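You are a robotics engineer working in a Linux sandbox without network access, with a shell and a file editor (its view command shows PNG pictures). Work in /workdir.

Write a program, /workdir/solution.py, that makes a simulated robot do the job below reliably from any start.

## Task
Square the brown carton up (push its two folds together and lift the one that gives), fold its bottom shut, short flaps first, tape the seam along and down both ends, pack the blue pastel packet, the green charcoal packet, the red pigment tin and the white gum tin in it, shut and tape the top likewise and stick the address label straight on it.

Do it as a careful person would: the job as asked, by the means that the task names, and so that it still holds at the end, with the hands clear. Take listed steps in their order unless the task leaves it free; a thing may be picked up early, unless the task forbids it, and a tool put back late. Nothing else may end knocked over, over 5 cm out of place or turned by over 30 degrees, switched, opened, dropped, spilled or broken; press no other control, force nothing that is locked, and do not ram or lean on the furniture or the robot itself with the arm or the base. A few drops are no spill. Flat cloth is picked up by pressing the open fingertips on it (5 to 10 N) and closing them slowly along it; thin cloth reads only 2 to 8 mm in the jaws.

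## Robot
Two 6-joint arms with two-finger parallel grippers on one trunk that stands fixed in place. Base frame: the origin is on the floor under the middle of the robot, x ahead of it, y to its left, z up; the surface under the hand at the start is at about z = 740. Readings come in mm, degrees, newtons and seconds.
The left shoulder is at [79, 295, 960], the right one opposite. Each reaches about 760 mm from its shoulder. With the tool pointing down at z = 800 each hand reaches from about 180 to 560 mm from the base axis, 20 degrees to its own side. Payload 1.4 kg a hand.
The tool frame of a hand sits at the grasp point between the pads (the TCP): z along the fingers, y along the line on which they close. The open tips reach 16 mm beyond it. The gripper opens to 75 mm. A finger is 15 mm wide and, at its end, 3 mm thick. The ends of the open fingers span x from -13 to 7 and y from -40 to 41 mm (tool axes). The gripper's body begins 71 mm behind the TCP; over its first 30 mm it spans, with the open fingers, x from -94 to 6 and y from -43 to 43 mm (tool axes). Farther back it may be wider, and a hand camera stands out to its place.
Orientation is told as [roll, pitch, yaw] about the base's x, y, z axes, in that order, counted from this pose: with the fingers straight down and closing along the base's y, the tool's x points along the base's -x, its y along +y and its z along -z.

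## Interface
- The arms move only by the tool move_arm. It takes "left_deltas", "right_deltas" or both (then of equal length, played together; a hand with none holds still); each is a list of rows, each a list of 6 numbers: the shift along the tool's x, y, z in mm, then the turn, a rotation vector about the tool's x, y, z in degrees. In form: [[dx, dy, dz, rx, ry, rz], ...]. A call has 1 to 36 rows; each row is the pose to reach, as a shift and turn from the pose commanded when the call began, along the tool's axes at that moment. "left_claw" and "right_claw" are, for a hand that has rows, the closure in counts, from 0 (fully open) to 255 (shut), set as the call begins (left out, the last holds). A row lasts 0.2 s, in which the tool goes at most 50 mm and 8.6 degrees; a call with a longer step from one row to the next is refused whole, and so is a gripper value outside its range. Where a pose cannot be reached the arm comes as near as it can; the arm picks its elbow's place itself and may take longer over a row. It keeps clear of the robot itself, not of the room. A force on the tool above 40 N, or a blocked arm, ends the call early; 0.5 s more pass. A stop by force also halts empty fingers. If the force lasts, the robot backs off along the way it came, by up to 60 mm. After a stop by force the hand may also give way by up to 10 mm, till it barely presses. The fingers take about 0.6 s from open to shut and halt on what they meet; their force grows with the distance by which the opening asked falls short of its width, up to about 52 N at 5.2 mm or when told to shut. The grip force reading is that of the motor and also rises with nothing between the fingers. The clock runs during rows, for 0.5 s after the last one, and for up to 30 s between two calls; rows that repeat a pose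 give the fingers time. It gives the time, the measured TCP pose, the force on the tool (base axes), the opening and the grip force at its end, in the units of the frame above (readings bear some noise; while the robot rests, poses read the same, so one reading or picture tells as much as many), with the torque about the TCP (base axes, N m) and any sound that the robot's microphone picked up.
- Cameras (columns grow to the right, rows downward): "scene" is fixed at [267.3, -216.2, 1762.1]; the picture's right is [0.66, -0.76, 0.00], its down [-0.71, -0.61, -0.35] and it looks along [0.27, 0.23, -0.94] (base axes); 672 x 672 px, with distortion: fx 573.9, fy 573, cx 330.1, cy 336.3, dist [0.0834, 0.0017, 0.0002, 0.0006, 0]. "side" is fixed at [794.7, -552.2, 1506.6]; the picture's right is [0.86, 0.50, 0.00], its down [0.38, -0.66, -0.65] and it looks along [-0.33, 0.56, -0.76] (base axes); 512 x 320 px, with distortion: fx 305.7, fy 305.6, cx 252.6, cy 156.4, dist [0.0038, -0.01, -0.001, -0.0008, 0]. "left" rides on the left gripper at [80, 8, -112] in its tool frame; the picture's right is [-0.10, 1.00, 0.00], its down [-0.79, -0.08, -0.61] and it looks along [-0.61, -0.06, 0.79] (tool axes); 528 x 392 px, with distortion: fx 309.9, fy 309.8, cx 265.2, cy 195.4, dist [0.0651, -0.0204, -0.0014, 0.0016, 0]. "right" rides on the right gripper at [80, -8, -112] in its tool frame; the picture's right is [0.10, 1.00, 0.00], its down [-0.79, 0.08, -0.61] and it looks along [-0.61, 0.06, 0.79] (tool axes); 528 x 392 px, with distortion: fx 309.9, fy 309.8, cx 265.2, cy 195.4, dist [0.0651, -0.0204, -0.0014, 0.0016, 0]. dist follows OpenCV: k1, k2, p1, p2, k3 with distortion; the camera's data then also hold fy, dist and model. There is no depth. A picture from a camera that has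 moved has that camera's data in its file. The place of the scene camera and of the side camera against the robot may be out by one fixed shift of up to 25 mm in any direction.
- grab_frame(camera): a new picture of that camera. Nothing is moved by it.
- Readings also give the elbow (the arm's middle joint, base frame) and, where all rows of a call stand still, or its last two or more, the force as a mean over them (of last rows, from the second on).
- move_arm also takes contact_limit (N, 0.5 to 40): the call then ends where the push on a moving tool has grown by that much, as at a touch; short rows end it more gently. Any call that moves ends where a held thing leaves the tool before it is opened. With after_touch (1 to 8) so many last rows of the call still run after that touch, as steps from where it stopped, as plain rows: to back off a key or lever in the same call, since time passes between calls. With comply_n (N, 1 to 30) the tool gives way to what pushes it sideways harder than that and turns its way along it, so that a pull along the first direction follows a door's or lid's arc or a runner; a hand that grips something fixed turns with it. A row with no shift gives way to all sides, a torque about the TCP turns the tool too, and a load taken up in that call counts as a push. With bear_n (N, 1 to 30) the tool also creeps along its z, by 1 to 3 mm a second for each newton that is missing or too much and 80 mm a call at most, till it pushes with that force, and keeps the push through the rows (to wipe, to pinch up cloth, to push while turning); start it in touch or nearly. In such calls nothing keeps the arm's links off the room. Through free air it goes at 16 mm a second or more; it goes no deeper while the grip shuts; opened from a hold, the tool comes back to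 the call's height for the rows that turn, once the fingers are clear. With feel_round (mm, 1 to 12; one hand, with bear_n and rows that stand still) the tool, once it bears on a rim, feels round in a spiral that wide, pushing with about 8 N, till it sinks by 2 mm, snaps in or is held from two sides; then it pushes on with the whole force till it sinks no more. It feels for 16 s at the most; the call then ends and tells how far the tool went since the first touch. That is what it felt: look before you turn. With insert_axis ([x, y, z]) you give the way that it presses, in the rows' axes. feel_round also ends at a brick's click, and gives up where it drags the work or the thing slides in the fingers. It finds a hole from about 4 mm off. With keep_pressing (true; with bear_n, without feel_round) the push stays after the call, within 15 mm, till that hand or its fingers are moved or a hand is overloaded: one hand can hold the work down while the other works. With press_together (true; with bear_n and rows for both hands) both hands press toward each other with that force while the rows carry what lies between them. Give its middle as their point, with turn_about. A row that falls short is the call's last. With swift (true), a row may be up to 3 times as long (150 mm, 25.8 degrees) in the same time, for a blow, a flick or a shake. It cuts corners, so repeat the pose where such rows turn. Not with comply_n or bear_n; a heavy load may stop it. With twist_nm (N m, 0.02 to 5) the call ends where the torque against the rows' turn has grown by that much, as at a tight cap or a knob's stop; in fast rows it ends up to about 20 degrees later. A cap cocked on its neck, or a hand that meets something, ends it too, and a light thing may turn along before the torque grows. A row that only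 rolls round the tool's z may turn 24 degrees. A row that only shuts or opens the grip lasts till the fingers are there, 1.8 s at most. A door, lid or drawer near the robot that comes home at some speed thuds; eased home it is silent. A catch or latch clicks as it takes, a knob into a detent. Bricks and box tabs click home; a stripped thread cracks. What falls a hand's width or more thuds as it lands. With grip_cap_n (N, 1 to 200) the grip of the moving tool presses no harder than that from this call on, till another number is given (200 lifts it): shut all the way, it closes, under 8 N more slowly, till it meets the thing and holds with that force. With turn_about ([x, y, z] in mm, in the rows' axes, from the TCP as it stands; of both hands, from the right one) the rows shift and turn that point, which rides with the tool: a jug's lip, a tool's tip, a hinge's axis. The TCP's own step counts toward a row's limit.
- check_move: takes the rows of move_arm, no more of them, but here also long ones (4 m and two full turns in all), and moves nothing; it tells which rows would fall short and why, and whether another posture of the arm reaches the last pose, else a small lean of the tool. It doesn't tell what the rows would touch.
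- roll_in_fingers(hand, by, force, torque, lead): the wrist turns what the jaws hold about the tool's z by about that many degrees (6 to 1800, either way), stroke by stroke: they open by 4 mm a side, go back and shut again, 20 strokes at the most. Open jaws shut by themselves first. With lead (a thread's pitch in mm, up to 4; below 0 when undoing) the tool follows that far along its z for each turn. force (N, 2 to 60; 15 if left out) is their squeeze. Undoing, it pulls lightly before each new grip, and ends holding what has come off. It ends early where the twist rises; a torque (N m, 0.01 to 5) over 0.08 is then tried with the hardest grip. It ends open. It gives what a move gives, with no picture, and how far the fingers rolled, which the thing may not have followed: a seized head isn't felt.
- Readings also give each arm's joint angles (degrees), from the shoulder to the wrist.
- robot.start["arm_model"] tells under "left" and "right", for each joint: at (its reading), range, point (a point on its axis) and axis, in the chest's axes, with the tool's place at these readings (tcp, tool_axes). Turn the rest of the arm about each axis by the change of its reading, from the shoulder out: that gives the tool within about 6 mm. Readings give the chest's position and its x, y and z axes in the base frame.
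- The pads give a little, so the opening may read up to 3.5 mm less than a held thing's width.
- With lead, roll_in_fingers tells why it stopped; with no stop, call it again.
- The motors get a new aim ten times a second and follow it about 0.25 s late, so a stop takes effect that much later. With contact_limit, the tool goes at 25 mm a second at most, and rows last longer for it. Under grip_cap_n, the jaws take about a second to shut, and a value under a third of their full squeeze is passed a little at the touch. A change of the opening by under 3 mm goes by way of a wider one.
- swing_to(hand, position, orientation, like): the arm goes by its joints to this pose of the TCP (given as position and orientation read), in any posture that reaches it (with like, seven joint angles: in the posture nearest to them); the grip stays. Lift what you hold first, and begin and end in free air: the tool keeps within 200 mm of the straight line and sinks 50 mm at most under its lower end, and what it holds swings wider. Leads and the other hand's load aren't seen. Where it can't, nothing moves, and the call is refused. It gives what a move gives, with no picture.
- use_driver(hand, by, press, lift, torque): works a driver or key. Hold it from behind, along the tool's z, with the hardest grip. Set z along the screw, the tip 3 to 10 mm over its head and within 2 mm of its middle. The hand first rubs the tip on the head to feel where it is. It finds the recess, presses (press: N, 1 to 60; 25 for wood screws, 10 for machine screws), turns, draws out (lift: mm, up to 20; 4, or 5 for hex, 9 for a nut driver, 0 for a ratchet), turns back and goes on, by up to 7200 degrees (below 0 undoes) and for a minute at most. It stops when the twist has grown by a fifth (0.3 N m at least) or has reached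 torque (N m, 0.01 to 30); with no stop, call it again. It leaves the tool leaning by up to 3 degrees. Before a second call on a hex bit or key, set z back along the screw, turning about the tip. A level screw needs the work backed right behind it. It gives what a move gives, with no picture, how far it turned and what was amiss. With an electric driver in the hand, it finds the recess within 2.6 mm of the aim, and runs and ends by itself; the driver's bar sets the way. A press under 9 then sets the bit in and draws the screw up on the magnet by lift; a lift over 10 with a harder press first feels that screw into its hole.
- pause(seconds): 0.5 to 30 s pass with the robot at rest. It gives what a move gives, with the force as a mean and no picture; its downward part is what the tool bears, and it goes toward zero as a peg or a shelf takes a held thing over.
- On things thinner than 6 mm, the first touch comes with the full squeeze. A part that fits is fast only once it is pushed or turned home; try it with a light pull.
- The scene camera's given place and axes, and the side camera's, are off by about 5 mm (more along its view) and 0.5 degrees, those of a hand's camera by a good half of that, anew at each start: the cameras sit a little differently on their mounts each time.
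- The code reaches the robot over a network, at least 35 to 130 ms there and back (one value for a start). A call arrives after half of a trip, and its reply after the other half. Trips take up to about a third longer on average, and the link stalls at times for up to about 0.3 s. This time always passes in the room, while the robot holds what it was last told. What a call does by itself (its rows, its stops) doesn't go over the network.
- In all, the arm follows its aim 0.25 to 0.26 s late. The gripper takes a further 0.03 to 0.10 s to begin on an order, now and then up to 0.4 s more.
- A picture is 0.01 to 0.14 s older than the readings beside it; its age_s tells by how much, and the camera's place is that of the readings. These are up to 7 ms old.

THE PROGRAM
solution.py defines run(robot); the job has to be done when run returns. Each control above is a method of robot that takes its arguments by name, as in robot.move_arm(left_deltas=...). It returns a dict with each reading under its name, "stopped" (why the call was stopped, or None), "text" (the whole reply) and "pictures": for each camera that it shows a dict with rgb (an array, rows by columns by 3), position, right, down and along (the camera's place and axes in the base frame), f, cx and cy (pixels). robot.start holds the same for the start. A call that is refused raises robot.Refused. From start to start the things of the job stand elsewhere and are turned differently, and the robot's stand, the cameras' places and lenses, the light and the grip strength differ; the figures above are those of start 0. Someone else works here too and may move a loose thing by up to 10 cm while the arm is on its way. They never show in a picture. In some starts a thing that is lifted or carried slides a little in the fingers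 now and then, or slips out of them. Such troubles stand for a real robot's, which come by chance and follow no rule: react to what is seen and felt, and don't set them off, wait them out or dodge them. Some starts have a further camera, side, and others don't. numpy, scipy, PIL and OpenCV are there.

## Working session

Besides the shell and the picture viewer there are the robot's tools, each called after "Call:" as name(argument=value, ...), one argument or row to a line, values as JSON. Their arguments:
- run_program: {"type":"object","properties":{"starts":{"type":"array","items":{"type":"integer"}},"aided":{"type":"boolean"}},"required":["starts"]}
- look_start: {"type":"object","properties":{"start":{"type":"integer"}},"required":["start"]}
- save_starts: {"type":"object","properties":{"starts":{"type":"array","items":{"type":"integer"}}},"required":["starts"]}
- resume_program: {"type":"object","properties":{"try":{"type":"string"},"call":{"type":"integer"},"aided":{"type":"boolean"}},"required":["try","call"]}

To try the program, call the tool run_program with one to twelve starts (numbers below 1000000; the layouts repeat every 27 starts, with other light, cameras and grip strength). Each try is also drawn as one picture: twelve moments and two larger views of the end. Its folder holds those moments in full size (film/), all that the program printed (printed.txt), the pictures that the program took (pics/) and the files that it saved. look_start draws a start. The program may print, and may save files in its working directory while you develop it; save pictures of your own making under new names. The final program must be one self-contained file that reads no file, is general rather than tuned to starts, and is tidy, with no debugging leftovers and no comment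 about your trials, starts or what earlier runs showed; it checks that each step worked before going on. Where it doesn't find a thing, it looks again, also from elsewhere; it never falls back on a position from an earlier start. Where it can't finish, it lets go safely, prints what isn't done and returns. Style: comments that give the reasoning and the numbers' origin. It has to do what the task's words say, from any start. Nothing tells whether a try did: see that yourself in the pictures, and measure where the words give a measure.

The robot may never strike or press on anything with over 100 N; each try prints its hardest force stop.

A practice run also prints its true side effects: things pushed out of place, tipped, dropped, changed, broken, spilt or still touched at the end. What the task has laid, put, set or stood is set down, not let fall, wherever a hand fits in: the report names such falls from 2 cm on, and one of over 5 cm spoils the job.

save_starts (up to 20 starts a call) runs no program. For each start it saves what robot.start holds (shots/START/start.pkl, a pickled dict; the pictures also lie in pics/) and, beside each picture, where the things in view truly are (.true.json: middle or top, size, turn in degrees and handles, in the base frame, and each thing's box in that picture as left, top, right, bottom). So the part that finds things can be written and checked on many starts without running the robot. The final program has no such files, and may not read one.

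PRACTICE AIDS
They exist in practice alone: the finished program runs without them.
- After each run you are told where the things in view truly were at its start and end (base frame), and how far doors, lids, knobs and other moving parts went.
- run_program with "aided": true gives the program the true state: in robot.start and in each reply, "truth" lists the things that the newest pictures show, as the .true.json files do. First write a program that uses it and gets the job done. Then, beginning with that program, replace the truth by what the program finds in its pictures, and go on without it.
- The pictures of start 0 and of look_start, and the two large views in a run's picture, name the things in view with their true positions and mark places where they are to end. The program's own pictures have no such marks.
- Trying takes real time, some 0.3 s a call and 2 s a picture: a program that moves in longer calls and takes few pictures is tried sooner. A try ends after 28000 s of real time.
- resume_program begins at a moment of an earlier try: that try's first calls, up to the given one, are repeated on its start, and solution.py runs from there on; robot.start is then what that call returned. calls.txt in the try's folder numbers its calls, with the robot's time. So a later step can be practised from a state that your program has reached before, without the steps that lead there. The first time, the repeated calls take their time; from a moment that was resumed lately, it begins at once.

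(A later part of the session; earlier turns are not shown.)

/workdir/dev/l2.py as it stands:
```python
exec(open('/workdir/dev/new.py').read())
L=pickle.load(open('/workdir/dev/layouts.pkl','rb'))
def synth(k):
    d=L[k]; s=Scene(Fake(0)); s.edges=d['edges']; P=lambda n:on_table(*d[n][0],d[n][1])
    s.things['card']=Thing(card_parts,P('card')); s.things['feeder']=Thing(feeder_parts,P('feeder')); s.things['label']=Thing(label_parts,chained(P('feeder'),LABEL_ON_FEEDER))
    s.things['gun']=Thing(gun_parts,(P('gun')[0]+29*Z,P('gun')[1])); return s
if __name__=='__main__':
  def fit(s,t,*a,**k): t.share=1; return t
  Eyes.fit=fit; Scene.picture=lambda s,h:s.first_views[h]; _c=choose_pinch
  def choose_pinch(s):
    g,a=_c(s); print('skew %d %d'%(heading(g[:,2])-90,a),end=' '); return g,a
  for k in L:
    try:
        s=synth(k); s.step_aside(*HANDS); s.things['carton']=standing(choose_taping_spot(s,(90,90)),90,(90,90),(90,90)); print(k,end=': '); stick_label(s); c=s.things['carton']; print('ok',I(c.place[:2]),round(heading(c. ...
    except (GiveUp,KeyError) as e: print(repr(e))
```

```bash
cd /workdir && cat src/85_gun.py src/87_taping.py
```

```text
# ---------------------------------------------------------------- handling the tape gun

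# The gun's weight and its centre of gravity, and balls that cover its handle, roll and nose.
GUN_LOAD = 3.9, vec(-130, 48, 0)
GUN_BALLS = vec(*[(x, 33.5, 0, 19) for x in (-280, -250, -220)],
                *[(-107 + 36 * c, 60.5 + 36 * s, z, 20) for c, s in zip(*cs(np.arange(0, 360, 45))) for z in (-8, 8)],
                *[(x, y, z, 15) for x, y in ((0, 0), (-25, 15), (-50, 10)) for z in (-14, 14)])
HANDLE, GUN_JAWS = 21, 62
# Poses of the fingertips on the handle, as near to the roll as they fit.  The wrist can only hold the gun nose down
# with the camera toward the nose; where the gun is kept, it can mostly only take it the other way round.
TAPING_GRASP = vec(-190, 33.5, -18.5), about(1, -8) @ np.diag([1.0, -1, -1])
SHIFTING_GRASPS = [(vec(-200 - max(0, 22 - lean), 33.5, -18), about(1, -lean) @ DOWN) for lean in range(0, 56, 5)]


def holding_gun(arm, grasp):
    """The arm with the gun in its fingers; from now on its goals are those of the roller."""
    place, axes = inverse(grasp)
    own = place + TIP, axes
    arm.point, arm.opening = own[0], HANDLE
    arm.load = GUN_LOAD[0], carried(own, GUN_LOAD[1])[0]
    arm.held = np.c_[carried(own, GUN_BALLS[:, :3]), GUN_BALLS[:, 3]]
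    return arm


def gun_ease(scene, poses, grasp):
    """How well the empty right hand comes down to a grasp of the gun, lying at each of the poses."""
    places, axes = chained(poses, grasp)
    return np.min([ease(scene.body.arms["right"], places + up * Z, axes, scene.room("gun"), GUN_JAWS) for up in (0, 70)], 0)


def take_gun(scene, grasp):
    body = scene.body
    place, axes = chained(scene.things["gun"].pose, grasp)
    body.travel({"right": Goal(place + 70 * Z, axes)}, scene.room(), {"right": GUN_JAWS})
    place, axes = scene.hover("gun", "right", grasp, 70)
    body.move({"right": Goal(place + 45 * Z, axes)}, rows=2)
    body.settle("right")
    body.move({"right": Goal(place)}, step=9)
    body.grip("right", 0, rows=5, grip_cap_n=200)
    gun = scene.things.pop("gun")
    scene.gun_home, scene.in_hand["right"] = scene.gun_home or gun.pose, Held("gun", gun, grasp, HANDLE)
    holding_gun(body.arms["right"], grasp)
    body.move({"right": Goal(gun.place + 14 * Z)}, step=5)
    scene.check_hold("right")


def put_gun(scene, pose):
    """Lower the gun from just above a pose on the table, and let it go."""
    body, axes = scene.body, pose[1] @ scene.in_hand["right"].grasp[1]
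    body.move({"right": Goal(pose[0] + 14 * Z, axes)}, step=12)
    body.settle("right")
    body.move({"right": Goal(pose[0], axes)}, step=5)
    scene.check_hold("right")
    body.arms["right"].empty()
    body.move({"right": body.aim("right")}, rows=3)
    body.grip("right", GUN_JAWS)
    scene.things[scene.in_hand.pop("right").name] = Thing(gun_parts, pose)
    body.move({"right": Goal(body.aim("right").place + 70 * Z)}, step=14)
    scene.confirm("gun", "right")


def put_gun_back(scene):
    """Lay the gun down again where it was taken from."""
    _, gun, grasp, _ = scene.in_hand["right"]
    scene.body.travel({"left": ASIDE, "right": Goal(gun.place + 70 * Z, gun.axes @ grasp[1])}, scene.room())
    put_gun(scene, gun.pose)


def shift_gun(scene, poses, merit):
    """Move the gun, barely clear of the table, to the best of the poses that one grasp serves."""
    here = scene.things["gun"].pose
    scores = [merit + gun_ease(scene, poses, grasp) + gun_ease(scene, (here[0][None], here[1][None]), grasp)
              for grasp in SHIFTING_GRASPS]
    g, k = best_of(scores, "move the gun")
    grasp, pose = SHIFTING_GRASPS[g], (poses[0][k], poses[1][k])
    take_gun(scene, grasp)
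    scene.body.carry_low("right", Goal(pose[0], pose[1] @ grasp[1]), scene.room("gun"))
    put_gun(scene, pose)


def ready_gun(scene):
    """Lay the gun beside the carton's way, turned so that it can be taken for taping."""
    middles, axes = on_table(*grid(np.arange(240, 600, 12.0), np.arange(-660, -300, 12.0), np.arange(0, 100, 6.0)))
    poses = middles - axes @ GUN_LOAD[1] + GUN_HEIGHT * Z, axes
    centres, radii = carried(poses, GUN_BALLS[:, :3]), GUN_BALLS[:, 3]
    from_things = (free_plan([corners_of(part) for part in scene.parts("gun")])(centres) - radii).min(-1)
    from_zones = (free_plan(carton_zones(scene))(centres) - radii).min(-1)
    # The handle may stick out over the table's edge.
    spare = np.min([(from_things - 20) / 20, (from_zones - 30) / 90, (middles[:, 0] - scene.edges[0] - 60) / 30], 0)
    able = np.flatnonzero(spare > 0)
    merit = 2 * spare[able].clip(max=1) + 2 * gun_ease(scene, (poses[0][able], axes[able]), TAPING_GRASP)
    merit -= norm(poses[0][able] - scene.things["gun"].place) / 400
    best = np.argsort(-merit)[:300]
    shift_gun(scene, (poses[0][able[best]], axes[able[best]]), merit[best])


def fetch_gun(scene):
    """Take the gun in the grasp for taping, and lift it."""
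    for _ in range(3):
        place, axes = scene.things["gun"].pose
        if gun_ease(scene, (place[None], axes[None]), TAPING_GRASP)[0] > -0.7:
            take_gun(scene, TAPING_GRASP)
            return scene.body.move({"right": Goal(scene.in_hand["right"].thing.place + 70 * Z)}, step=12)
        ready_gun(scene)
    raise GiveUp("the gun could not be laid ready")


def held_gun_parts(pads, slip):
    """The gun in the taping grasp with the TCP at a pose, after it has slid and turned between the pads."""
    pose = chained(stepped(pads, slip), inverse(chained(TAPING_GRASP, (-TIP, np.eye(3)))))
    return gun_parts(pose, ()) + gun_underside_parts(pose, ())


def true_grasp(scene):
    """How the gun sits in the fingers, as the left camera shows it: its weight may have turned it between the pads."""
    arm, views = scene.body.arms["right"], []
    pads = arm.chain(scene.body.q("right"))[:2]
    gun = Thing(held_gun_parts, pads, np.zeros(6))
    points = carried(gun.parts()[0].pose, vec((10, 0, 0), (-50, 0, 0), (-107, 110, 0), (-160, 40, 0), (-220, 33, 0)))
    for count in range(5):
        views.append(scene.look("left", points, distances=(260, 400), unlike=views))
        if count:
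            found = scene.eyes.fit(gun, views, np.r_[np.zeros(6), 6, 2, 4, 2, 8, 1.5])
            if found.share > 0.5:
                return chained(inverse(found.parts()[0].pose), chained(pads, (TIP, np.eye(3))))
    raise GiveUp("the gun was not seen in the fingers")


# ---------------------------------------------------------------- taping

NOSE_DOWN = np.array([-Z, X, -Y]).T
# The roller's way round the carton: its place along the seam and over the carton's middle, the lean of the gun's
# handle toward the left end, and its push along the seam and up.  It has a radius of 12 mm and lays the tape where it
# presses with over 3 N.  The arm is too soft to follow an edge, so each push fades out toward a place just round it.
RollerKey = namedtuple("RollerKey", "along height lean push lift")
FIRST_HALF = [RollerKey(*key) for key in ((160, 10, -20, 0, 0), (141, 3, -20, 0, 0), (135.5, 2, -20, -5, 0),
                                          (135.5, 42, -15, -5, 0), (115, 69, -10, 0, 0), (103, 66, -8, 0, -6.5),
                                          (-20, 66, 0, 0, -6.5))]
SECOND_HALF = [RollerKey(*key) for key in ((-60, 66, 22, 0, -6), (-92, 66, 46, 0, -5.5), (-141, 36, 50, 0, 0),
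                                           (-135.5, 32, 50, 4.5, 0), (-135.5, 2, 50, 4.5, -1))]
# Tipped back up, the gun brings its blade on to the tape.
CUT, CLEAR = RollerKey(-135.5, 2, 28, 3, 0), RollerKey(-165, 10, 42, 0, 0)
# Where the left fingertips hold the flaps down: astride the seam, and then on the far flap alone.
ON_SEAM, HOLDING_PUSH, SIDE_PUSH = vec(-80, 0, HEIGHT / 2 + BOARD), 15, vec(-2.5, 0, -11)


def roller_goal(pose, key, grasp):
    """The right hand's goal for a key of the roller's way, with the carton at a pose."""
    place, axes = chained(pose, (vec(key.along, 0, key.height), about(1, -key.lean) @ NOSE_DOWN @ grasp[1]))
    return Goal(place, axes, pose[1] @ vec(key.push, 0, key.lift))


def seam_holds(pose):
    return [chained(pose, (ON_SEAM, about(1, -lean) @ DOWN)) for lean in (36, 30, 42, 24, 50)]


def choose_taping_spot(scene, lower):
    """Where the right hand can lead the gun along the whole seam while the left one holds the carton."""
    x, y, yaw = grid(np.arange(370, 540, 10.0), np.arange(-170, 20, 15.0), np.arange(-62, -25, 4.0))
    spots, arms = on_table(x, y, yaw), scene.body.arms
    poses, others = standing(spots, 90, lower, (90, 90)).pose, scene.parts("carton", "gun", *GOODS)
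    gunner, room = holding_gun(copy(arms["right"]), TAPING_GRASP), Room(others, Room.CLOSE_GUARD)
    rolling = np.min([ease(gunner, *roller_goal(poses, key, TAPING_GRASP)[:2], room, HANDLE)
                      for key in (*FIRST_HALF[::2], *SECOND_HALF[1::3], CUT, CLEAR)], 0)
    holding = np.max([ease(arms["left"], *hold, Room(others), 75) for hold in seam_holds(poses)], 0)
    outline = carried(spots, FOOTPRINT)
    spare = np.minimum(free_plan([corners_of(part) for part in others])(outline).min(-1) - 30,
                       outline[..., 0].min(-1) - scene.edges[0] + 30)
    # Near the middle, both hands also reach the long flaps and the end walls well.
    liking = -((x - 420) / 130) ** 2 - ((y + 70) / 80) ** 2 - ((yaw + 40) / 22) ** 2
    k = best_of(2 * rolling + holding + np.minimum(spare, 0) / 8 + liking, "tape the carton")
    return spots[0][k], spots[1][k]


def side_holds(scene, grasp):
    """Goals at which the shut left fingertips press on the far flap, clear of the gun's further way.

    The best comes first; each further one leaves more room between the right hand and the left arm.
    """
    left, right, pose = *scene.body.arms.values(), scene.things["carton"].pose
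    postures = np.array([right.joints(*roller_goal(pose, key, grasp)[:2])[0] for key in (FIRST_HALF[-1], *SECOND_HALF, CUT)])
    gunners, wrists = [right.balls(q) for q in postures], right.chain(postures)
    (axes, liking), alongs = cone(-Z, 76, 4000), np.arange(-90, 40, 30)
    places = carried(pose, vec(*[(along, 65, ON_SEAM[2]) for along in alongs]))
    # Held down near its middle, the carton is the least apt to turn.
    scores = np.array([ease(left, place, axes, scene.room(), touching=True) + liking / 2 - abs(along) / 150
                       for place, along in zip(places, alongs)])
    elbow_room = np.zeros(scores.shape)
    for place, score, room in zip(places, scores, elbow_room):
        able = np.isfinite(score)
        q, raised = (left.joints(place + up * Z, axes[able])[0] for up in (0, 25))
        down = left.balls(q, 0)
        gaps = np.min([ball_gap(left.balls(raised, 0), gunners[0]), *[ball_gap(down, gunner) for gunner in gunners]], 0)
        room[able] = cdist(left.chain(q).points[:, 2], wrists.place + wrists.axes @ vec(-44, 0, -81)).min(1)
        # The robot keeps a hand some 170 mm from the other arm's elbow.
        score[able] += np.where(gaps > 8, np.minimum(gaps / 12, 3) + np.minimum(room[able] - 200, 0) / 20, -np.inf)
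    while True:
        i, k = best_of(scores, "hold the carton beside the gun")
        yield Goal(places[i], axes[k], pose[1] @ SIDE_PUSH)
        scores[elbow_room < elbow_room[i, k] + 10] = -np.inf


def tape_seam(scene):
    """Run tape up the right end, along the seam and down the left end, and cut it."""
    body, arm = scene.body, scene.body.arms["right"]
    fetch_gun(scene)

    def roller(*keys):
        return [roller_goal(scene.things["carton"].pose, key, grasp) for key in keys]

    def roll(key, hold=None):
        """Go on to a key.  Gives the roller's place in the carton's axes."""
        goals = {"right": roller(key)[0]}
        if hold:
            # The left hand takes up much of the roller's push, which the table's friction alone would barely hold.
            goals["left"] = hold._replace(force=hold.force - goals["right"].force * vec(0.6, 0.6, 0.5))
        body.move(goals, step=8, rows=4)
        scene.check_hold("right")
        return carried(inverse(scene.things["carton"].pose), body.pose("right")[0])[0]

    def check_on_seam(place):
        if abs(place[1]) > 18 or abs(place[2] - FIRST_HALF[-1].height) > 14:
            raise GiveUp("the roller is not on the seam")

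    def let_go(hold):
        body.move({"left": [Goal(hold.place + 5 * Z), Goal(hold.place + 40 * Z)]}, rows=2)

    grasp = TAPING_GRASP
    body.travel({"right": roller(RollerKey(170, 130, -10, 0, 0))[0]}, scene.room())
    scene.check_hold("right")
    grasp = true_grasp(scene)
    scene.in_hand["right"] = scene.in_hand["right"]._replace(grasp=grasp)
    holding_gun(arm, grasp)
    carton = see_carton(scene, hands=("left", "left"))

    holds = seam_holds(carton.pose)
    hold = Goal(*holds[best_of([ease(body.arms["left"], place[None], axes[None], scene.room("carton"), 75)[0]
                                for place, axes in holds], "hold the seam")[0]], -HOLDING_PUSH * Z)
    body.travel({"left": Goal(hold.place + 80 * Z, hold.axes)}, scene.room(), {"left": 75})
    body.settle("left")
    scene.carton_doubts = [carton, folded(carton, LONG, 90)]
    body.move({"left": [Goal(hold.place + 42 * Z), Goal(hold.place + 20 * Z, None, -5 * Z), hold]}, rows=3)
    scene.things["carton"] = scene.carton_doubts[-1]

    body.move({"right": roller(RollerKey(175, 60, -15, 0, 0), FIRST_HALF[0])}, step=15)
    body.settle("right")
    body.heard.clear()
    for key in FIRST_HALF[1:]:
        place = roll(key, hold)
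        if key.push:
            # The roller feels where the end wall really is.
            slid = min(0, place[0] - key.along + 3) * scene.things["carton"].axes[:, 0]
            scene.things["carton"] = scene.things["carton"].changed(np.r_[slid, np.zeros(12)])
        if key.lift:
            check_on_seam(place)

    # While the roller keeps the flaps down, the left hand looks at the carton again and gets out of the gun's way.
    let_go(hold)
    carton = see_carton(scene, 8, 0, 0, ("left",))
    scene.carton_doubts = [carton]
    check_on_seam(carried(inverse(carton.pose), body.pose("right")[0])[0])
    body.grip("left", 0)
    for hold in side_holds(scene, grasp):
        body.travel({"left": Goal(hold.place + 25 * Z, hold.axes)}, scene.room())
        body.move({"left": [Goal(hold.place + 4 * Z), hold]}, rows=3)
        if body.allowed("right", roller(*SECOND_HALF, CUT, CLEAR)):
            break
        let_go(hold)
    for key in SECOND_HALF:
        roll(key)
    for lean in (CUT.lean, CUT.lean - 10, CUT.lean - 20):
        if "snap" not in body.heard:
            roll(CUT._replace(lean=lean))
    roll(CLEAR)
    let_go(hold)
    put_gun_back(scene)


def tape_shows(scene, hand):
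    """Whether tape lies along that hand's half of the seam and down its end: it is more orange than the board beside it."""
    carton, s, views = scene.things["carton"], SIDE[hand], []
    points = vec(*[(s * along, 0, HEIGHT / 2 + BOARD) for along in range(5, 116, 10)],
                 *[(s * (LENGTH / 2 + BOARD), 0, HEIGHT / 2 - down) for down in range(6, 27, 4)])
    on_top, taped = np.arange(len(points)) < 12, np.zeros(len(points), bool)
    scene.step_aside(other(hand))
    for _ in range(5):
        views.append(view := scene.look(hand, carried(carton.pose, points[~taped]), distances=(220, 360), unlike=views))
        found, camera = scene.eyes.fit(carton, [view], sliding(carton, 4, 2)), scene.eyes.camera(view)
        pixels, depth = view.project(camera, carried(found.pose, points[:, None] + np.outer(np.arange(-54, 55, 9), Y)))
        warm = np.where(view.shows(pixels, depth), tones(view.sample(view.image, pixels)[..., :3])[1], np.nan)
        # The tape is 48 mm wide, so it covers the seam well with its middle up to 18 mm to either side.
        stands_out = [warm[:, k - 1:k + 2].min(1) - (warm[:, k - 4] + warm[:, k + 4]) / 2 for k in range(4, 9)]
        facing = unit(carried(inverse(found.pose), camera[0])[0] - points[-1])[0] * s > 0.15
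        # Its redness stands out by about 0.5 in the light, and by less on a wall in the shade.
        taped |= (stands_out > np.where(on_top, 0.2, 0.11)).any(0) & (on_top | facing)
        if min(taped[on_top].mean(), taped[~on_top].mean()) > 0.8:
            return True
    return False
```

```bash
cd /workdir && cat src/20_arm.py src/55_choosing.py src/65_places.py src/75_opening.py
```

```text
# ---------------------------------------------------------------- the arms

HANDS = ("left", "right")
SIDE = {"left": -1, "right": 1}
# The six joints that move (the third reading is a dummy), their ranges, and the link lengths
# from robot.start["arm_model"].  The ranges of the first two are cut to keep the elbow off the trunk.
JOINTS = [0, 1, 3, 4, 5, 6]
RANGE = np.array([[-75, 110], [-38, 118], [2, 175], [-88, 88], [2, 178], [-118, 118]], float)
UPPER_ARM, FOREARM, FOREARM_CRANK, WRIST = 264.0, 252.25, 13.76, 74.0
FLANGE = vec(44, 0, 166.3)
DOWN = np.diag([-1.0, 1.0, -1.0])

Chain = namedtuple("Chain", "place axes points hinges")


def shoulder(hand):
    return vec(60, -300 * SIDE[hand], 960)


def nominal_chain(hand, q):
    """Tool pose, joint places and joint axes as the robot reckons them, for any array of postures."""
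    s = SIDE[hand]
    q1, q2, q3, q4, q5, q6 = np.moveaxis(q, -1, 0)
    swing = rz(s * q1)
    out, across, up = np.moveaxis(swing, -1, 0)

    def link(length, angle):
        c, sn = cs(np.asarray(angle)[..., None])
        return length * (sn * out + c * up)

    p1 = shoulder(hand) + 0 * out
    p2 = p1 + 20 * out
    p3 = p2 + link(UPPER_ARM, q2)
    p4 = p3 + link(FOREARM, q2 + q3 - FOREARM_CRANK)
    p5 = p4 + link(WRIST, q2 + q3 + q4)
    wrist = swing @ about(1, q2 + q3 + q4)
    R = wrist @ about(0, s * (q5 - 90)) @ rz(s * q6)
    return Chain(p5 + R @ FLANGE, R, np.stack([p1, p2, p3, p4, p5, p5], -2),
                 np.stack([s * up, across, across, across, s * wrist[..., 0], s * R[..., 2]], -2))


def nominal_joints(hand, place, R):
    """Joint angles for a tool pose, and by how many mm the arm could stretch further."""
    s = SIDE[hand]
    w = place - R @ FLANGE - shoulder(hand)
    swing = np.degrees(np.arctan2(w[..., 1], w[..., 0]))
    Q = rz(-swing) @ R
    pitch = wrap(np.degrees(np.arctan2(Q[..., 0, 2], Q[..., 2, 2])) - 120) + 120
    r = np.hypot(w[..., 0], w[..., 1]) - 20 - WRIST * cs(pitch)[1]
    z = w[..., 2] - WRIST * cs(pitch)[0]
    span = np.hypot(r, z)
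    bend = np.arccos(np.clip((span ** 2 - UPPER_ARM ** 2 - FOREARM ** 2) / (2 * UPPER_ARM * FOREARM), -1, 1))
    q2 = np.degrees(np.arctan2(r, z) - np.arctan2(FOREARM * np.sin(bend), UPPER_ARM + FOREARM * np.cos(bend)))
    q3 = np.degrees(bend) + FOREARM_CRANK
    q5 = 90 + s * np.degrees(np.arcsin(np.clip(-Q[..., 1, 2], -1, 1)))
    q6 = s * np.degrees(np.arctan2(Q[..., 1, 0], Q[..., 1, 1]))
    return np.stack([s * swing, q2, q3, pitch - q2 - q3, q5, q6], -1), UPPER_ARM + FOREARM - span


def torques(chain, point, force):
    """Joint torques in N m from a force at a point."""
    return (np.cross(chain.hinges, point[..., None, :] - chain.points) * np.asarray(force)[..., None, :]).sum(-1) / 1000


def gravity_torques(chain, load):
    """Torques from the arm's own weight (rough link weights in N) and from a load (weight, place in the tool)."""
    P = chain.points
    total = torques(chain, chain.place + chain.axes @ vec(-35, 0, -100), -7 * Z)
    total += torques(chain, chain.place + chain.axes @ load[1], -load[0] * Z)
    for k, weight in ((4, 4.6), (3, 8.5), (2, 12.0)):
        total += torques(chain, (P[..., k - 1, :] + P[..., k, :]) / 2, -weight * Z) * (np.arange(6) < k)
    return total


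NO_LOAD, NOTHING = (0.0, ORIGIN), np.zeros((0, 4))
# Where the hand cameras are said to sit, in the tool's axes.
MOUNT = {"left": (vec(80, 7.8, -111.5), from_rotvec(vec(-28.47, -31.35, 91.73))),
         "right": (vec(80, -7.8, -111.5), from_rotvec(vec(-30.55, -27.72, 81.14)))}
# The true hand lies off the read one.  The errors that explain this, to about 1 mm and 0.2 degrees:
# six joint offsets, shift and tilt of the arm's foot, shift and tilt of the camera, and the
# bending of joints 2 to 5 in degrees per N m.  Their usual values and spreads:
ERRORS = vec(0, 0, 0, 0, 0, 0, 0, 0, -3, 0, -0.8, 0, 0, 0, 0, 0, 0, 0, 0.06, 0.1, 0.2, 0.5)
ERROR_SPREAD = vec(1, 1, 1.2, 2.7, 2.7, 2.7, 11, 4, 4, 0.4, 0.5, 0.2, 1.8, 1.8, 1.8, 0.35, 0.35, 0.35,
                   0.05, 0.12, 0.3, 0.4)


def hand_balls(opening):
    """Balls (x, y, z, radius in the tool's axes) that cover the gripper and its camera, fingertips first."""
    # For each distance from the tip: the radius, and the places along the finger's breadth.
    rows = ((4, 3, (-3, 4)), (14, 4, (-15, -6, 3)), (28, 5, (-29, -13, 2)), (43, 8, (-42, -21, -1)),
            (59, 11, (-68, -36, -4)))
    fingers = [(x, s * (opening / 2 + r - 1), 16 - t, r) for t, r, xs in rows for x in xs for s in (-1, 1)]
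    plate = [(x, y, -81, 20) for x in (-74, -44, -14) for y in (-23, 23)]
    corners = [(x, y, z, 7) for x in (-87, -1) for y in (-36, 36) for z in (-67, -94)]
    motor = [(-44, 0, z, 33) for z in (-125, -165)]
    camera = [(15, 0, -122, 12), (45, 0, -122, 12), (82, 0, -120, 25)]
    return vec(*fingers, *plate, *corners, *motor, *camera)


TIP_BALLS = 10
TIP = vec(0, 0, 16)


class Arm:
    """One arm: its true geometry as far as it is known, and what it holds."""

    def __init__(self, hand):
        self.hand = hand
        self.errors = ERRORS.copy()
        self.opening = 75.0
        self.empty()

    def empty(self):
        self.point = TIP            # the point in the tool's axes that goals refer to
        self.load = NO_LOAD
        self.held = NOTHING         # balls that cover what it holds

    def bending(self, q, errors, load):
        torque = gravity_torques(nominal_chain(self.hand, q), load)
        give = np.concatenate([0 * errors[..., :1], errors[..., 18:], 0 * errors[..., :1]], -1)
        # The last joints also have a little play, taken up on the side to which gravity pulls.
        return errors[..., :6] + give * torque + vec(0, 0, 0, 0.05, 0.1, 0.2) * np.tanh(torque / 0.05)

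    def chain(self, q, errors=None, load=None):
        """The true arm at the read joint angles q."""
        errors = self.errors if errors is None else errors
        c = nominal_chain(self.hand, q + self.bending(q, errors, load or self.load))
        tilt, foot = from_rotvec(errors[..., 9:12]), shoulder(self.hand)
        shift = foot + errors[..., 6:9] - tilt @ foot
        return Chain(apply(tilt, c.place) + shift, tilt @ c.axes,
                     c.points @ transposed(tilt) + shift[..., None, :], c.hinges @ transposed(tilt))

    def pose(self, q):
        c = self.chain(q)
        return c.place + c.axes @ self.point, c.axes

    def camera(self, q, errors=None, load=None):
        errors = self.errors if errors is None else errors
        return stepped(chained(self.chain(q, errors, load), MOUNT[self.hand]), errors[..., 12:18])

    def joints(self, place, R):
        """Read joint angles that truly give the pose, and their margin to the arm's limits in degrees."""
        back, foot = from_rotvec(self.errors[9:12]).T, shoulder(self.hand)
        place = (place - R @ self.point - foot - self.errors[6:9]) @ back.T + foot
        q, stretch = nominal_joints(self.hand, place, back @ R + 0 * place[..., None])
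        q = q - self.bending(q - self.errors[:6], self.errors, self.load)
        return q, np.minimum(np.minimum(q - RANGE[:, 0], RANGE[:, 1] - q).min(-1), stretch / 2)

    def balls(self, q, opening=None):
        """Centres and radii of balls that cover the hand, what it holds and the arm."""
        c = self.chain(q)
        own = np.vstack([hand_balls(self.opening if opening is None else opening), self.held])
        P = c.points
        # The root of the upper arm is left out: it sits on the bench and can reach nothing else.
        links = [P[..., k, :] + t * (P[..., k + 1, :] - P[..., k, :])
                 for k, ts in ((1, (0.6, 0.8, 1)), (2, np.arange(1, 7) / 6), (3, (1,))) for t in ts]
        centres = np.concatenate([c.place[..., None, :] + own[:, :3] @ transposed(c.axes), np.stack(links, -2)], -2)
        return centres, np.r_[own[:, 3], np.full(len(links), 42.0)]


# ---------------------------------------------------------------- choosing postures

def cone(direction, spread, count=9000):
    """Orientations whose fingers point within so many degrees of a direction, and a liking that is -1 at the rim."""
    share, round_it, roll = np.random.default_rng(0).random((3, count))
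    return axes_from(direction, vec(1, 2, 3)) @ rz(360 * round_it) @ about(0, spread * share ** 0.5) @ rz(360 * roll), -share


def grid(*values):
    return [a.ravel() for a in np.meshgrid(*values, indexing="ij")]


def ease(arm, places, axes, room, opening=0, touching=False):
    """How well the arm takes poses: 0 at best, down to -2 near its limits or the room, and -inf beyond them."""
    q, margin = arm.joints(places, axes)
    able = margin > 1
    centres, radii = arm.balls(q[able], opening)
    # The hand is placed by its tip, so more clearance is wanted the farther a part is from that.
    wanted = np.minimum(1 + 0.06 * norm(centres - arm.pose(q[able])[0][:, None]), 12)
    spare = (room.gaps(centres, radii) / wanted)[:, touching * TIP_BALLS:].min(-1) - 1
    score = np.full(margin.shape, -np.inf)
    score[able] = np.where(spare > 0, np.minimum(margin[able] / 10, 1) + np.minimum(spare, 1) - 2, -np.inf)
    return score


def best_of(scores, what):
    if not np.isfinite(scores).any():
        raise GiveUp(f"no posture was found to {what}")
    return np.unravel_index(np.argmax(scores), np.shape(scores))


def steer(arm, places, rooms, cones):
    """Orientations, as steady as may be, in which the shut fingertips alone touch each of the places in turn."""
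    layers = []
    for place, room, (choices, liking) in zip(places, rooms, cones):
        score = ease(arm, place, choices, room, touching=True) + liking
        best_of(score, f"bring the {arm.hand} fingertips to {place.round()}")
        kept = np.argsort(-score)[:min(900, np.isfinite(score).sum())]
        # A turn of 10 degrees between two places, of the tool or of the wrist's joints, weighs as much as 0.3 of ease.
        marks = np.c_[2 * choices[kept].reshape(-1, 9), arm.joints(place, choices[kept])[0][:, 3:] / 45]
        total, source = score[kept], None
        if layers:
            before = layers[-1]
            steps = before[2][:, None] - cdist(before[1], marks, "sqeuclidean")
            total, source = total + steps.max(0), steps.argmax(0)
        layers.append((choices[kept], marks, total, source))
    k, way = np.argmax(layers[-1][2]), []
    for kept, _, _, source in layers[::-1]:
        way.insert(0, kept[k])
        k = None if source is None else source[k]
    return way


def fence(place, away):
    """A wall through the place that keeps a hand from going the given (level) way, where the other hand works."""
    return Part(block(0, 200, -150, 150, -500, 600), (place, rz(heading(away))), None)


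# ---------------------------------------------------------------- where to work

def free_plan(outlines, edges=(0, 1000)):
    """A function that tells how far points are from the convex hulls of the outlines and from the table's edges."""
    free = ((PLAN[..., 0] > edges[0]) & (PLAN[..., 1] < edges[1])).astype(np.uint8)
    for points in outlines:
        cv2.fillConvexPoly(free, cv2.convexHull(((points - PLAN[0, 0])[:, 1::-1] / CELL).round().astype(np.int32)), 0)
    distances = CELL * cv2.distanceTransform(free, cv2.DIST_L2, 5)

    def gap(points):
        cells = ((points - PLAN[0, 0])[..., :2] / CELL).round().astype(int).clip(0, np.array(free.shape) - 1)
        return distances[cells[..., 0], cells[..., 1]]
    return gap


def on_table(x, y, yaw):
    return np.stack(np.broadcast_arrays(x, y, TABLE), -1), rz(yaw)


def carried(pose, points):
    return pose[0][..., None, :] + points @ transposed(pose[1])


# The outline of the flat carton, and of that with room for a fingertip beside each fold.
FLAT_OUTLINE = vec(*[(x, y, 0) for x in np.linspace(-120, 290, 18) for y in (-137, 137)],
                   *[(x, y, 0) for x in (-120, 290) for y in np.linspace(-137, 137, 12)])
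SQUARING_OUTLINE = np.vstack([FLAT_OUTLINE, [(x, y, 0) for x in (-175, 325) for y in (-40, 0, 40)]])
FOOTPRINT = block(-124, 124, -89, 89, 0, 1).corners


def squaring_merit(scene, poses):
    """How well the flat carton lies for both hands, and so that the right one can get at its bottom flaps after."""
    (x, y, _), yaw = poses[0].T, heading(poses[1][:, :, 0].T)
    others, model = scene.parts("carton", *GOODS), Thing(lying_carton_parts, (ORIGIN, np.eye(3)))
    clear = free_plan([corners_of(part) for part in others])(carried(poses, SQUARING_OUTLINE)).min(-1)
    # Leaning outward, a gripper's body comes down low beside the carton.
    hands = np.min([ease(scene.body.arms[hand], *chained(poses, fold_goal(model, hand, angle, out=out)[:2]), Room(others),
                         touching=True) for hand in HANDS for angle, out in ((0, 17), (0, 0), (85, 0))], 0)
    return (np.minimum(clear - 22, 0) / 10 + np.minimum(x - max(430, scene.edges[0] + 75), 0) / 25 + hands.clip(min=-6)
            - ((x - 440) / 70) ** 2 - ((y + 70) / 75) ** 2 - ((yaw + 88) / 14) ** 2)


def choose_places(scene):
    """Where the carton is squared, folded and taped, and where the left hand can reach down into it."""
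    spots = on_table(*grid(np.arange(380, 500, 6.0), np.arange(-160, 30, 8.0), np.arange(-100, -69, 3.0)))
    k = np.argmax(squaring_merit(scene, spots))
    scene.squaring_spot = spots[0][k], spots[1][k]
    scene.taping_spots = {"bottom": choose_taping_spot(scene, (0, 0)), "top": choose_taping_spot(scene, (90, 90))}
    # Pointing straight down, the left hand reaches 470 mm from its shoulder; its end wall lies 120 mm nearer.
    x = max(390, scene.edges[0] + 92)
    scene.packing_spot, scene.folding_spot = (on_table(x, 300 - np.sqrt(max(0, reach ** 2 - (x - 60) ** 2)), -90)
                                              for reach in (450, 520))


def carton_zones(scene):
    """The parts of the table that the carton is going to pass over."""
    squaring = np.vstack([carried(pose, SQUARING_OUTLINE) for pose in (scene.squaring_spot, scene.things["carton"].pose)])
    spots = scene.folding_spot, scene.packing_spot, *scene.taping_spots.values()
    working = np.vstack([carried(pose, FOOTPRINT) for pose in spots])
    return [squaring, working] if scene.things["carton"].build is lying_carton_parts else [working]


# ---------------------------------------------------------------- making the carton up

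# Where the fingertips press on the flat carton to slide it: on its two upper walls, well apart.
FLAT_TIPS = {"left": vec((-40, 20, 11)), "right": vec((190, 20, 13))}


def lay_out(scene):
    """Bring the flat carton to where both hands can get at its folds."""
    for _ in range(3):
        now, best = squaring_merit(scene, tuple(map(np.array, zip(scene.things["carton"].pose, scene.squaring_spot))))
        if now > best - 0.7:
            return
        drag(scene, "carton", FLAT_TIPS, scene.squaring_spot, 6)


def see_carton(scene, shift=10, corner=3, flaps=10, hands=HANDS, from_here=False):
    """Fit the carton to a picture from each of the hands, and to further ones if those leave a doubt."""
    old, views = scene.things["carton"], []
    spread = np.r_[shift, shift, 0, 0, 0, shift / 2.5, corner, np.zeros(4), np.full(4, flaps)]
    points = outline_of(old)[::3]
    for count, hand in enumerate(3 * hands):
        stay = from_here and count < len(hands)
        views.append(scene.picture(hand) if stay else scene.look(hand, points, distances=(300, 480), unlike=views))
        if count + 1 >= len(hands):
            found = scene.eyes.fit(old, views, spread)
            if found.share > 0.5:
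                scene.things["carton"], scene.carton_doubts = found, []
                return found
    scene.carton_doubts = scene.carton_doubts or [old]
    raise GiveUp("the carton was not seen as expected")


def find_carton(scene):
    """Find the carton anew after a mishap, in whichever of its possible states fits best."""
    guesses, views = [scene.things["carton"], *scene.carton_doubts], []
    points = np.vstack([outline_of(guess) for guess in guesses])
    low, high = points.min(0) - 50, points.max(0) + 30
    room = Room([*scene.parts("carton"), fixed(block(*np.c_[low, high].ravel()))])
    for hand in 2 * HANDS:
        scene.step_aside(*HANDS)
        for _ in range(2):
            views.append(scene.look(hand, points[::len(points) // 24], room, distances=(350, 520), unlike=views))
        fits = []
        for guess in guesses:
            spread = np.r_[20, 20, 0, 0, 0, 8, 10, np.zeros(4), np.full(4, 15 * (guess.build is carton_parts))]
            nearby = next(candidates(scene.eyes, views, guess, np.arange(-32, 33, 8), scene.edges, scene.parts("carton")))[0]
            fits += [scene.eyes.fit(start, views, spread) for start in (guess, nearby)]
        found = max(fits, key=lambda fit: fit.share)
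        if found.share > 0.5 and len(views) > 2:
            scene.things["carton"], scene.carton_doubts = found, []
            return
    raise GiveUp("the carton was not found")


# The push that turns the walls is great while they lie flat and falls as they rise: corner angles and newtons.
OPENING_PUSH = np.array([(0, 25), (10, 22), (20, 15), (30, 8), (45, 4), (60, 2), (75, 1), (108, 1), (114, 0)])
# Slid so far to the right, the carton stays within the right hand's reach as it leans over.
SLIDE = 110


def fold_goal(thing, hand, angle, slide=0, up=0, out=0, share=1):
    """Where a hand works on its fold of the lying carton at a corner angle, and its push."""
    u, v, _ = thing.axes.T
    push = -SIDE[hand] * np.interp(angle, *OPENING_PUSH.T) * u
    if hand == "left":
        # It holds the left fold back till the wall above that begins to lean over it.
        along, height = np.interp(angle, [108, 120, 135], [-123, -193, -263]), np.interp(angle, [108, 120, 135], [3, 63, 133])
        lean, down = np.interp(angle, [85, 100], [35, 48]), np.interp(angle, [20, 35], [3, 1]) * (slide == 0)
        up += 12 * (slide > 0)
    else:
        # Leaning over the fold, the finger keeps it from riding up and off the tip.
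        along, height = WIDTH * vec(*cs(angle)) + (115, np.interp(angle, [0, 10, 95, 135], [3, -10, -8, -14]))
        lean, down = np.interp(angle, [20, 85, 110, 135], [25, 10, 30, 35]), 2 * ramp(angle, 70, 100)
    # Once it is off the table, the right hand also points away from the robot, which eases its reach.
    forward = 20 * ramp(angle, 30, 75) * (hand == "right")
    return Goal(thing.place + (along + slide + SIDE[hand] * out) * u + (height + up) * Z,
                turn(v, -lean) @ axes_from(-Z, -v) @ about(1, -forward), share * (push - down * Z))


def press_open(scene, widest):
    """Push the two folds together and lead the right one, which gives, up and over to the widest angle."""
    body, start = scene.body, scene.things["carton"].shape[CORNER] - FLAT_CORNER

    def goals(angle, **changes):
        return {hand: fold_goal(scene.things["carton"], hand, angle, **changes) for hand in HANDS}

    def follow(*stages):
        body.move({hand: [stage[hand] for stage in stages] for hand in HANDS}, rows=3)

    def lag():
        return sum(SIDE[hand] * (body.pose(hand)[0] - body.aim(hand).place) @ u for hand in HANDS)

    u = scene.things["carton"].axes[:, 0]
    scene.carton_doubts = [scene.things["carton"].changed(np.r_[share * SLIDE * u, 0, 0, 0, corner - start, np.zeros(8)])
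                           for corner, share in ((0, 0), (25, 0), (55, 0), (85, 0.8))]
    body.travel(goals(start, up=70, out=17), scene.room(), dict.fromkeys(HANDS, 75))
    if not scene.confirm("carton", *HANDS):
        raise GiveUp("the carton was no longer in its place")
    body.move(goals(start, up=20, out=17, share=0), dict.fromkeys(HANDS, 0), step=12)
    body.settle(*HANDS)
    # The fingertips feel for the table, so as to catch folds that are only 7 mm thick.
    body.move({hand: goal._replace(force=-2 * Z) for hand, goal in goals(start, out=17).items()}, rows=6)
    follow(goals(start, share=0.2), goals(start, share=0.6), goals(start))
    follow(*[goals(max(angle, start)) for angle in (10, 20, 30, 45, 60, 75, 85)])
    # A stiff carton is first lifted flat; the hands then lag, and press the harder till it gives.
    for share in (1, 4, 7, 10):
        if lag() > 40:
            follow(goals(85, share=share))
    if abs(lag()) > 45:
        raise GiveUp("the carton did not open between the fingertips")
    follow(*[goals(85, slide=slide) for slide in (1, SLIDE / 2, SLIDE)])
    follow(*[goals(angle, slide=SLIDE) for angle in (95, 108, 114, 120, (120 + widest) / 2, widest)])
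    body.wait(4)
    body.move({"right": [goals(angle, slide=SLIDE, up=out / 2, out=out, share=0)["right"]
                         for angle, out in ((120, 0), (105, 5), (90, 15), (80, 50))]})
    scene.things["carton"] = scene.things["carton"].changed(np.r_[0.85 * SLIDE * u, 0, 0, 0, 88 - start, np.zeros(8)])


def standing(pose, corner, lower, upper):
    """The carton with an open or shut end on a table pose; lower and upper are the folds of short and long flaps."""
    foot = HEIGHT / 2 + (FLAP if lower[1] == 0 else BOARD)
    return Thing(carton_parts, (pose[0] + foot * Z, pose[1]), np.r_[corner, lower[::-1] * 2, upper[::-1] * 2])


def swing_up(thing, spot, along, pitch):
    """Poses of the fingertips as they stand the lying carton on the spot, holding its flap 30 mm from the edge."""
    tilts, pivot = np.r_[0:91:10, 90], vec(0, HEIGHT / 2 + FLAP, 0)
    hinge = vec(WIDTH * cs(thing.shape[CORNER])[0] + along, -HEIGHT / 2, WIDTH + 1.5 * BOARD)
    # The wrist's range has them bend the flap out at first and in at the end, which about cancels.
    axes = about(0, -np.r_[np.linspace(pitch, 78, 10), 62]) @ axes_from(Y, X)
    tips = about(0, -tilts) @ (hinge - pivot) - (FLAP - 30) * axes[:, :, 2]
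    # In the last pose they have let go and drawn back.
    tips[-1] = tips[-2] + 44 * Z
    # The edge that the carton turns on would jam if pushed, so it is drawn and lifted to its place in the first half.
    tips[:, 2] += np.interp(tilts, [10, 30, 50, 60, 80], [0, 8, 8, 4, 0])
    begin, end = chained(thing.pose, (pivot, np.eye(3))), chained(spot, (-(WIDTH / 2 + BOARD) * Y, np.eye(3)))
    return chained(stepped(begin, np.outer(ramp(tilts, 0, 50), pose_step(begin, end))), (tips, axes))


def stand_up(scene):
    """Lift the squared carton by its upper near flap, so that it swings over and stands on its top flaps."""
    body, thing, room = scene.body, scene.things["carton"], scene.room("carton")
    choices, scores = [], []
    # It is set down as near to the folding spot as the right hand reaches.
    for right, along, pitch in zip(*grid(np.arange(0, 241, 20), [30, 0, -30], [32, 40])):
        spot = scene.folding_spot[0] - right * Y, scene.folding_spot[1]
        places, axes = swing_up(thing, spot, along, pitch)
        before = places[0] - 38 * thing.axes[:, 1] + (11 - (FLAP - 30) * cs(pitch)[1]) * Z
        choices.append((spot, places, axes, before))
        scores.append(ease(body.arms["right"], np.vstack([before, places]), axes[np.r_[0, :len(axes)]], room).min()
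                      - right / 160 - pitch / 20)
    spot, places, axes, before = choices[best_of(scores, "lift the carton by its flap")[0]]
    body.travel({"left": ASIDE, "right": Goal(before, axes[0])}, scene.room(), {"right": 57})
    body.settle("right")
    body.move({"right": Goal(before + 32 * thing.axes[:, 1] - 11 * Z)}, step=10)
    body.move({"right": Goal(places[0])}, {"right": 0}, rows=6, grip_cap_n=200)
    if not 0.5 < body.opening("right") < 7:
        raise GiveUp("the flap to lift the carton by was missed")
    scene.carton_doubts = [thing, standing(spot, thing.shape[CORNER], (0, 0), (0, 0))]
    body.move({"right": map(Goal, places[1:-1], axes[1:-1])}, step=15)
    scene.things["carton"] = scene.carton_doubts[-1]
    body.grip("right", 45)
    body.move({"right": Goal(places[-1], axes[-1])}, step=15)
```

```bash
cd /workdir && cat dev/new.py; cat dev/t1.py; cat dev/t4.py; ls runs/064_start21; tail -30 runs/064_start21/log.txt | cut -c1-220
```

```text
import glob,pickle,json,time,sys,os
RESUME={}; NOLOG=1
for f_ in sorted(glob.glob('/workdir/src/*.py'))+['/workdir/dev/harness.py']: exec(compile(open(f_).read(),f_,'exec'))
np.set_printoptions(precision=2,suppress=True,linewidth=170)
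def log(*a): print(*a)
def cam_of(p):
    U,_,V=np.linalg.svd(np.array([p['right'],p['down'],p['along']]).T); return np.array(p['position'],float),U@V
def draw(view,m,scale=1):
    im=np.ascontiguousarray(view.rgb[...,::-1]).copy(); im[~view.free]=im[~view.free]*.6+np.array([60,0,0])
    im=cv2.resize(im,None,fx=scale,fy=scale,interpolation=cv2.INTER_CUBIC)
    if m is not None:
        for p,v in zip(*m.points): cv2.circle(im,tuple(((p+.5)*scale-.5).round().astype(int)),1,(0,255,0) if v>.4 else (0,0,255),-1)
        cv2.putText(im,'%.2f'%m.share,(5,20),0,.6,(0,255,255),2)
    return im
def sheet(ims,cols,name='v/a.png',w=None):
    if w: ims=[cv2.resize(i,(w,int(w*i.shape[0]/i.shape[1])),interpolation=cv2.INTER_AREA) for i in ims]
    ims=ims+[0*ims[0]]*(-len(ims)%cols); cv2.imwrite('/workdir/'+name,np.vstack([np.hstack(ims[i:i+cols]) for i in range(0,len(ims),cols)]))
def ori(o): return Rotation.from_euler('xyz',o,degrees=True).as_matrix()@DOWN
def load36(k,arms):
    d=pickle.load(open(f'/workdir/runs/036_start{k}/data.pkl','rb'))
    V=[View(e['pic'],arms[e['h']],np.array(e['r'][e['h']+'_joint angles'])[JOINTS],75) for e in d['D']]
    return V,{t['name']:t for e in [d['start']]+[e['g'] for e in d['D']] for t in e['truth']}
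def ck(run,stage,robot=None):
    return loads(open(sorted(glob.glob(f'/workdir/runs/{run}/ck_{stage}_*.bin'),key=lambda s:float(s.split('_')[-1][:-4]))[-1],'rb').read(),robot)
def saved(run): return loads(open(f'/workdir/runs/{run}/views.bin','rb').read())
class Fake:
    """ideal robot without a world, for trying the planning"""
    Refused=RuntimeError
    def __init__(s,k=0,start=None):
        s.start=start or pickle.load(open(f'/workdir/shots/{k}/start.pkl','rb')); s.r=dict(s.start,stopped=None); s.t=0
        s.cmd={h:np.array(s.start[h+'_joint angles'])[JOINTS] for h in HANDS}; s.trace=[]
    def move_arm(s,**k):
        for h in HANDS:
            if h+'_deltas' in k:
                rows=np.array(k[h+'_deltas']); n=len(rows); c=nominal_chain(h,s.cmd[h]); P=stepped((c.place,c.axes),rows)
                s.cmd[h]=q=nominal_joints(h,P[0][-1],P[1][-1])[0]; s.r[h+'_joint angles']=np.insert(q,2,0)
            if h+'_claw' in k: s.r[h+'_opening']=75*(1-k[h+'_claw']/255)
        s.t+=.2*n+.6; return dict(s.r)
    def check_move(s,**k): return {'text':''}
    def swing_to(s,**k): return dict(s.r)
    def pause(s,seconds): s.t+=seconds; return dict(s.r)
    def grab_frame(s,camera): return s.start
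def crop(v,cam,c,r,S=420,m=None):
    px,d=v.project(cam,np.array(c,float)); h=r*v.focal[0]/d
    M=np.array([[S/2/h,0,S/2-px[0]*S/2/h],[0,S/2/h,S/2-px[1]*S/2/h]])
    im=cv2.warpAffine(np.ascontiguousarray(v.rgb[...,::-1]),M,(S,S),flags=cv2.INTER_CUBIC)
    if m is not None:
        for p,w in zip(*m.points): cv2.circle(im,tuple((M[:,:2]@p+M[:,2]).round().astype(int)),2,(0,255,0) if w>.4 else (255,0,255),-1)
        cv2.putText(im,'%.2f'%m.share,(5,20),0,.6,(0,255,255),2)
    return im
def load37(k):
    V,T=saved(f'037_start{k}'); arms={h:Arm(h) for h in HANDS}; E=Eyes(arms)
    arms['left'].errors,arms['right'].errors,E.cov=pickle.load(open(f'/workdir/dev/cal{k}.pkl','rb')); return V,T,E
__name__='x'; exec(open('/workdir/dev/l2.py').read())
for k in L:
    s=synth(k); s.things['carton']=resting(lying_carton_parts,0,[2]+[0]*8); t=time.time()
    spots = on_table(*grid(np.arange(380, 500, 6.0), np.arange(-160, 30, 8.0), np.arange(-100, -69, 3.0)))
    m=squaring_merit(s,spots); e_=ease; ease=lambda a,p,*x,**k:np.zeros(len(p)); m0=squaring_merit(s,spots); ease=e_
    i,j=m.argmax(),m0.argmax(); f=lambda i:I([*spots[0][i][:2],heading(spots[1][i][:,0])])
    print(k,'new',f(i),'%.1f %.1f'%(m0[i],m[i]-m0[i]),'old',f(j),'%.1f %.1f'%(m0[j],m[j]-m0[j]),'feeder',I(s.things['feeder'].place[:2]),'edge',round(s.edges[0]),'%.1fs'%(time.time()-t))
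exec(open('/workdir/dev/new.py').read())
near_label_parts=None
for run in sys.argv[1:]:
    try: V,T=saved(run)
    except Exception as e: print(run,e); continue
    for t,names,b in V:
        if 'tape_shows' not in names: continue
        view,errs,cov,things=loads(b); arms={h:Arm(h) for h in HANDS}; E=Eyes(arms); E.cov=cov
        for h in HANDS: arms[h].errors=errs[h]
        carton=things['carton']; s=SIDE[view.hand]
        points = vec(*[(s * along, 0, HEIGHT / 2 + BOARD) for along in range(5, 116, 10)], *[(s * (LENGTH / 2 + BOARD), 0, HEIGHT / 2 - down) for down in range(6, 27, 4)])
        found, camera = E.fit(carton, [view], sliding(carton, 4, 2)), E.camera(view)
        pixels, depth = view.project(camera, carried(found.pose, points[:, None] + np.outer(np.arange(-54, 55, 9), Y)))
        warm = np.where(view.shows(pixels, depth), tones(view.sample(view.image, pixels)[..., :3])[1], np.nan)
        so = np.array([warm[:, k - 1:k + 2].min(1) - (warm[:, k - 4] + warm[:, k + 4]) / 2 for k in range(4, 9)])
        facing = unit(carried(inverse(found.pose), camera[0])[0] - points[-1])[0] * s
        print(run[4:],round(t),view.hand[0],'sh %.2f f %.2f'%(found.share,facing),I(100*np.nan_to_num(so,nan=-.09).max(0)[:12]),'|',I(100*np.nan_to_num(so,nan=-.09).max(0)[12:]))
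calls.txt
ck_00_56.30.bin
ck_01_201.20.bin
ck_02_268.20.bin
film
film.png
log.txt
moves.txt
pics
printed.txt
solution.py
views.bin
82.8 > shift_good left green packet
85.8 fit 1 share 0.88 [296.2 165.3 740. ] 66.9 moved [-0.8 -2.4  0. ] 
108.5 > shift_good left red tin
112.4 fit 1 share 0.70 [435.9 129.  740. ] 0.0 moved [ 2.5 -0.6  0. ] 
133.0 > shift_good left blue packet
135.8 fit 1 share 0.93 [386.2  38.7 740. ] 155.6 moved [2.2 0.2 0. ] 
156.9 > shift_good left white tin
162.3 fit 1 share 0.49 [483.9  13.3 740. ] 0.0 moved [ 0.  -1.6  0. ] 
164.9 fit 2 share 0.60 [483.8  13.8 740. ] 0.0 moved [ 1.8 -2.2  0. ] 
164.9 ! shift_good the white tin was no longer in its place
164.9 > recover
171.6 > shift_good left white tin
174.2 fit 1 share 0.50 [485.8  15.7 740. ] 0.0 moved [2. 2. 0.] 
175.4 fit 1 share 0.52 [486.1  15.3 740. ] 0.0 moved [ 0.3 -0.4  0. ] 
176.5 fit 1 share 0.53 [486.5  15.6 740. ] 0.0 moved [0.4 0.3 0. ] 
177.7 fit 1 share 0.48 [486.5  15.8 740. ] 0.0 moved [-0.   0.2  0. ] 
201.2 == checkpoint 01
201.2 clear the table | c 391,-235,747 hd -45 up 2,64,77 lw=2
201.2 > drag carton 6
207.3 fit 2 share 0.73 [ 336.5 -173.8  740. ] -58.9 moved [ 1.1 -0.   0. ] [2. 0. 0. 0. 0. 0. 0. 0. 0.]
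225.0 fit 2 share 0.77 [ 425.6 -158.4  740. ] -80.6 moved [ 0.4 -2.6  0. ] [2. 0. 0. 0. 0. 0. 0. 0. 0.]
225.0 > press_open 142
229.6 fit 2 share 0.71 [ 425.  -157.6  740. ] -80.5 moved [-0.6  0.8  0. ] [2. 0. 0. 0. 0. 0. 0. 0. 0.]
268.2 fit 2 share 0.75 [ 445.8 -249.2  740. ] -80.1 moved [5.6 0.6 0. ] [89.2  0.   0.   0.   0.   0.   0.   0.   0. ]
268.2 == checkpoint 02
268.2 square the carton up | c 454,-236,828 hd -78 up -1,0,100 lw=89 rw=89
268.2 > recover
275.2 > recover
281.4 > recover
287.6 attempt:2537 < stages:2747 < main:2753 < run:2670
```

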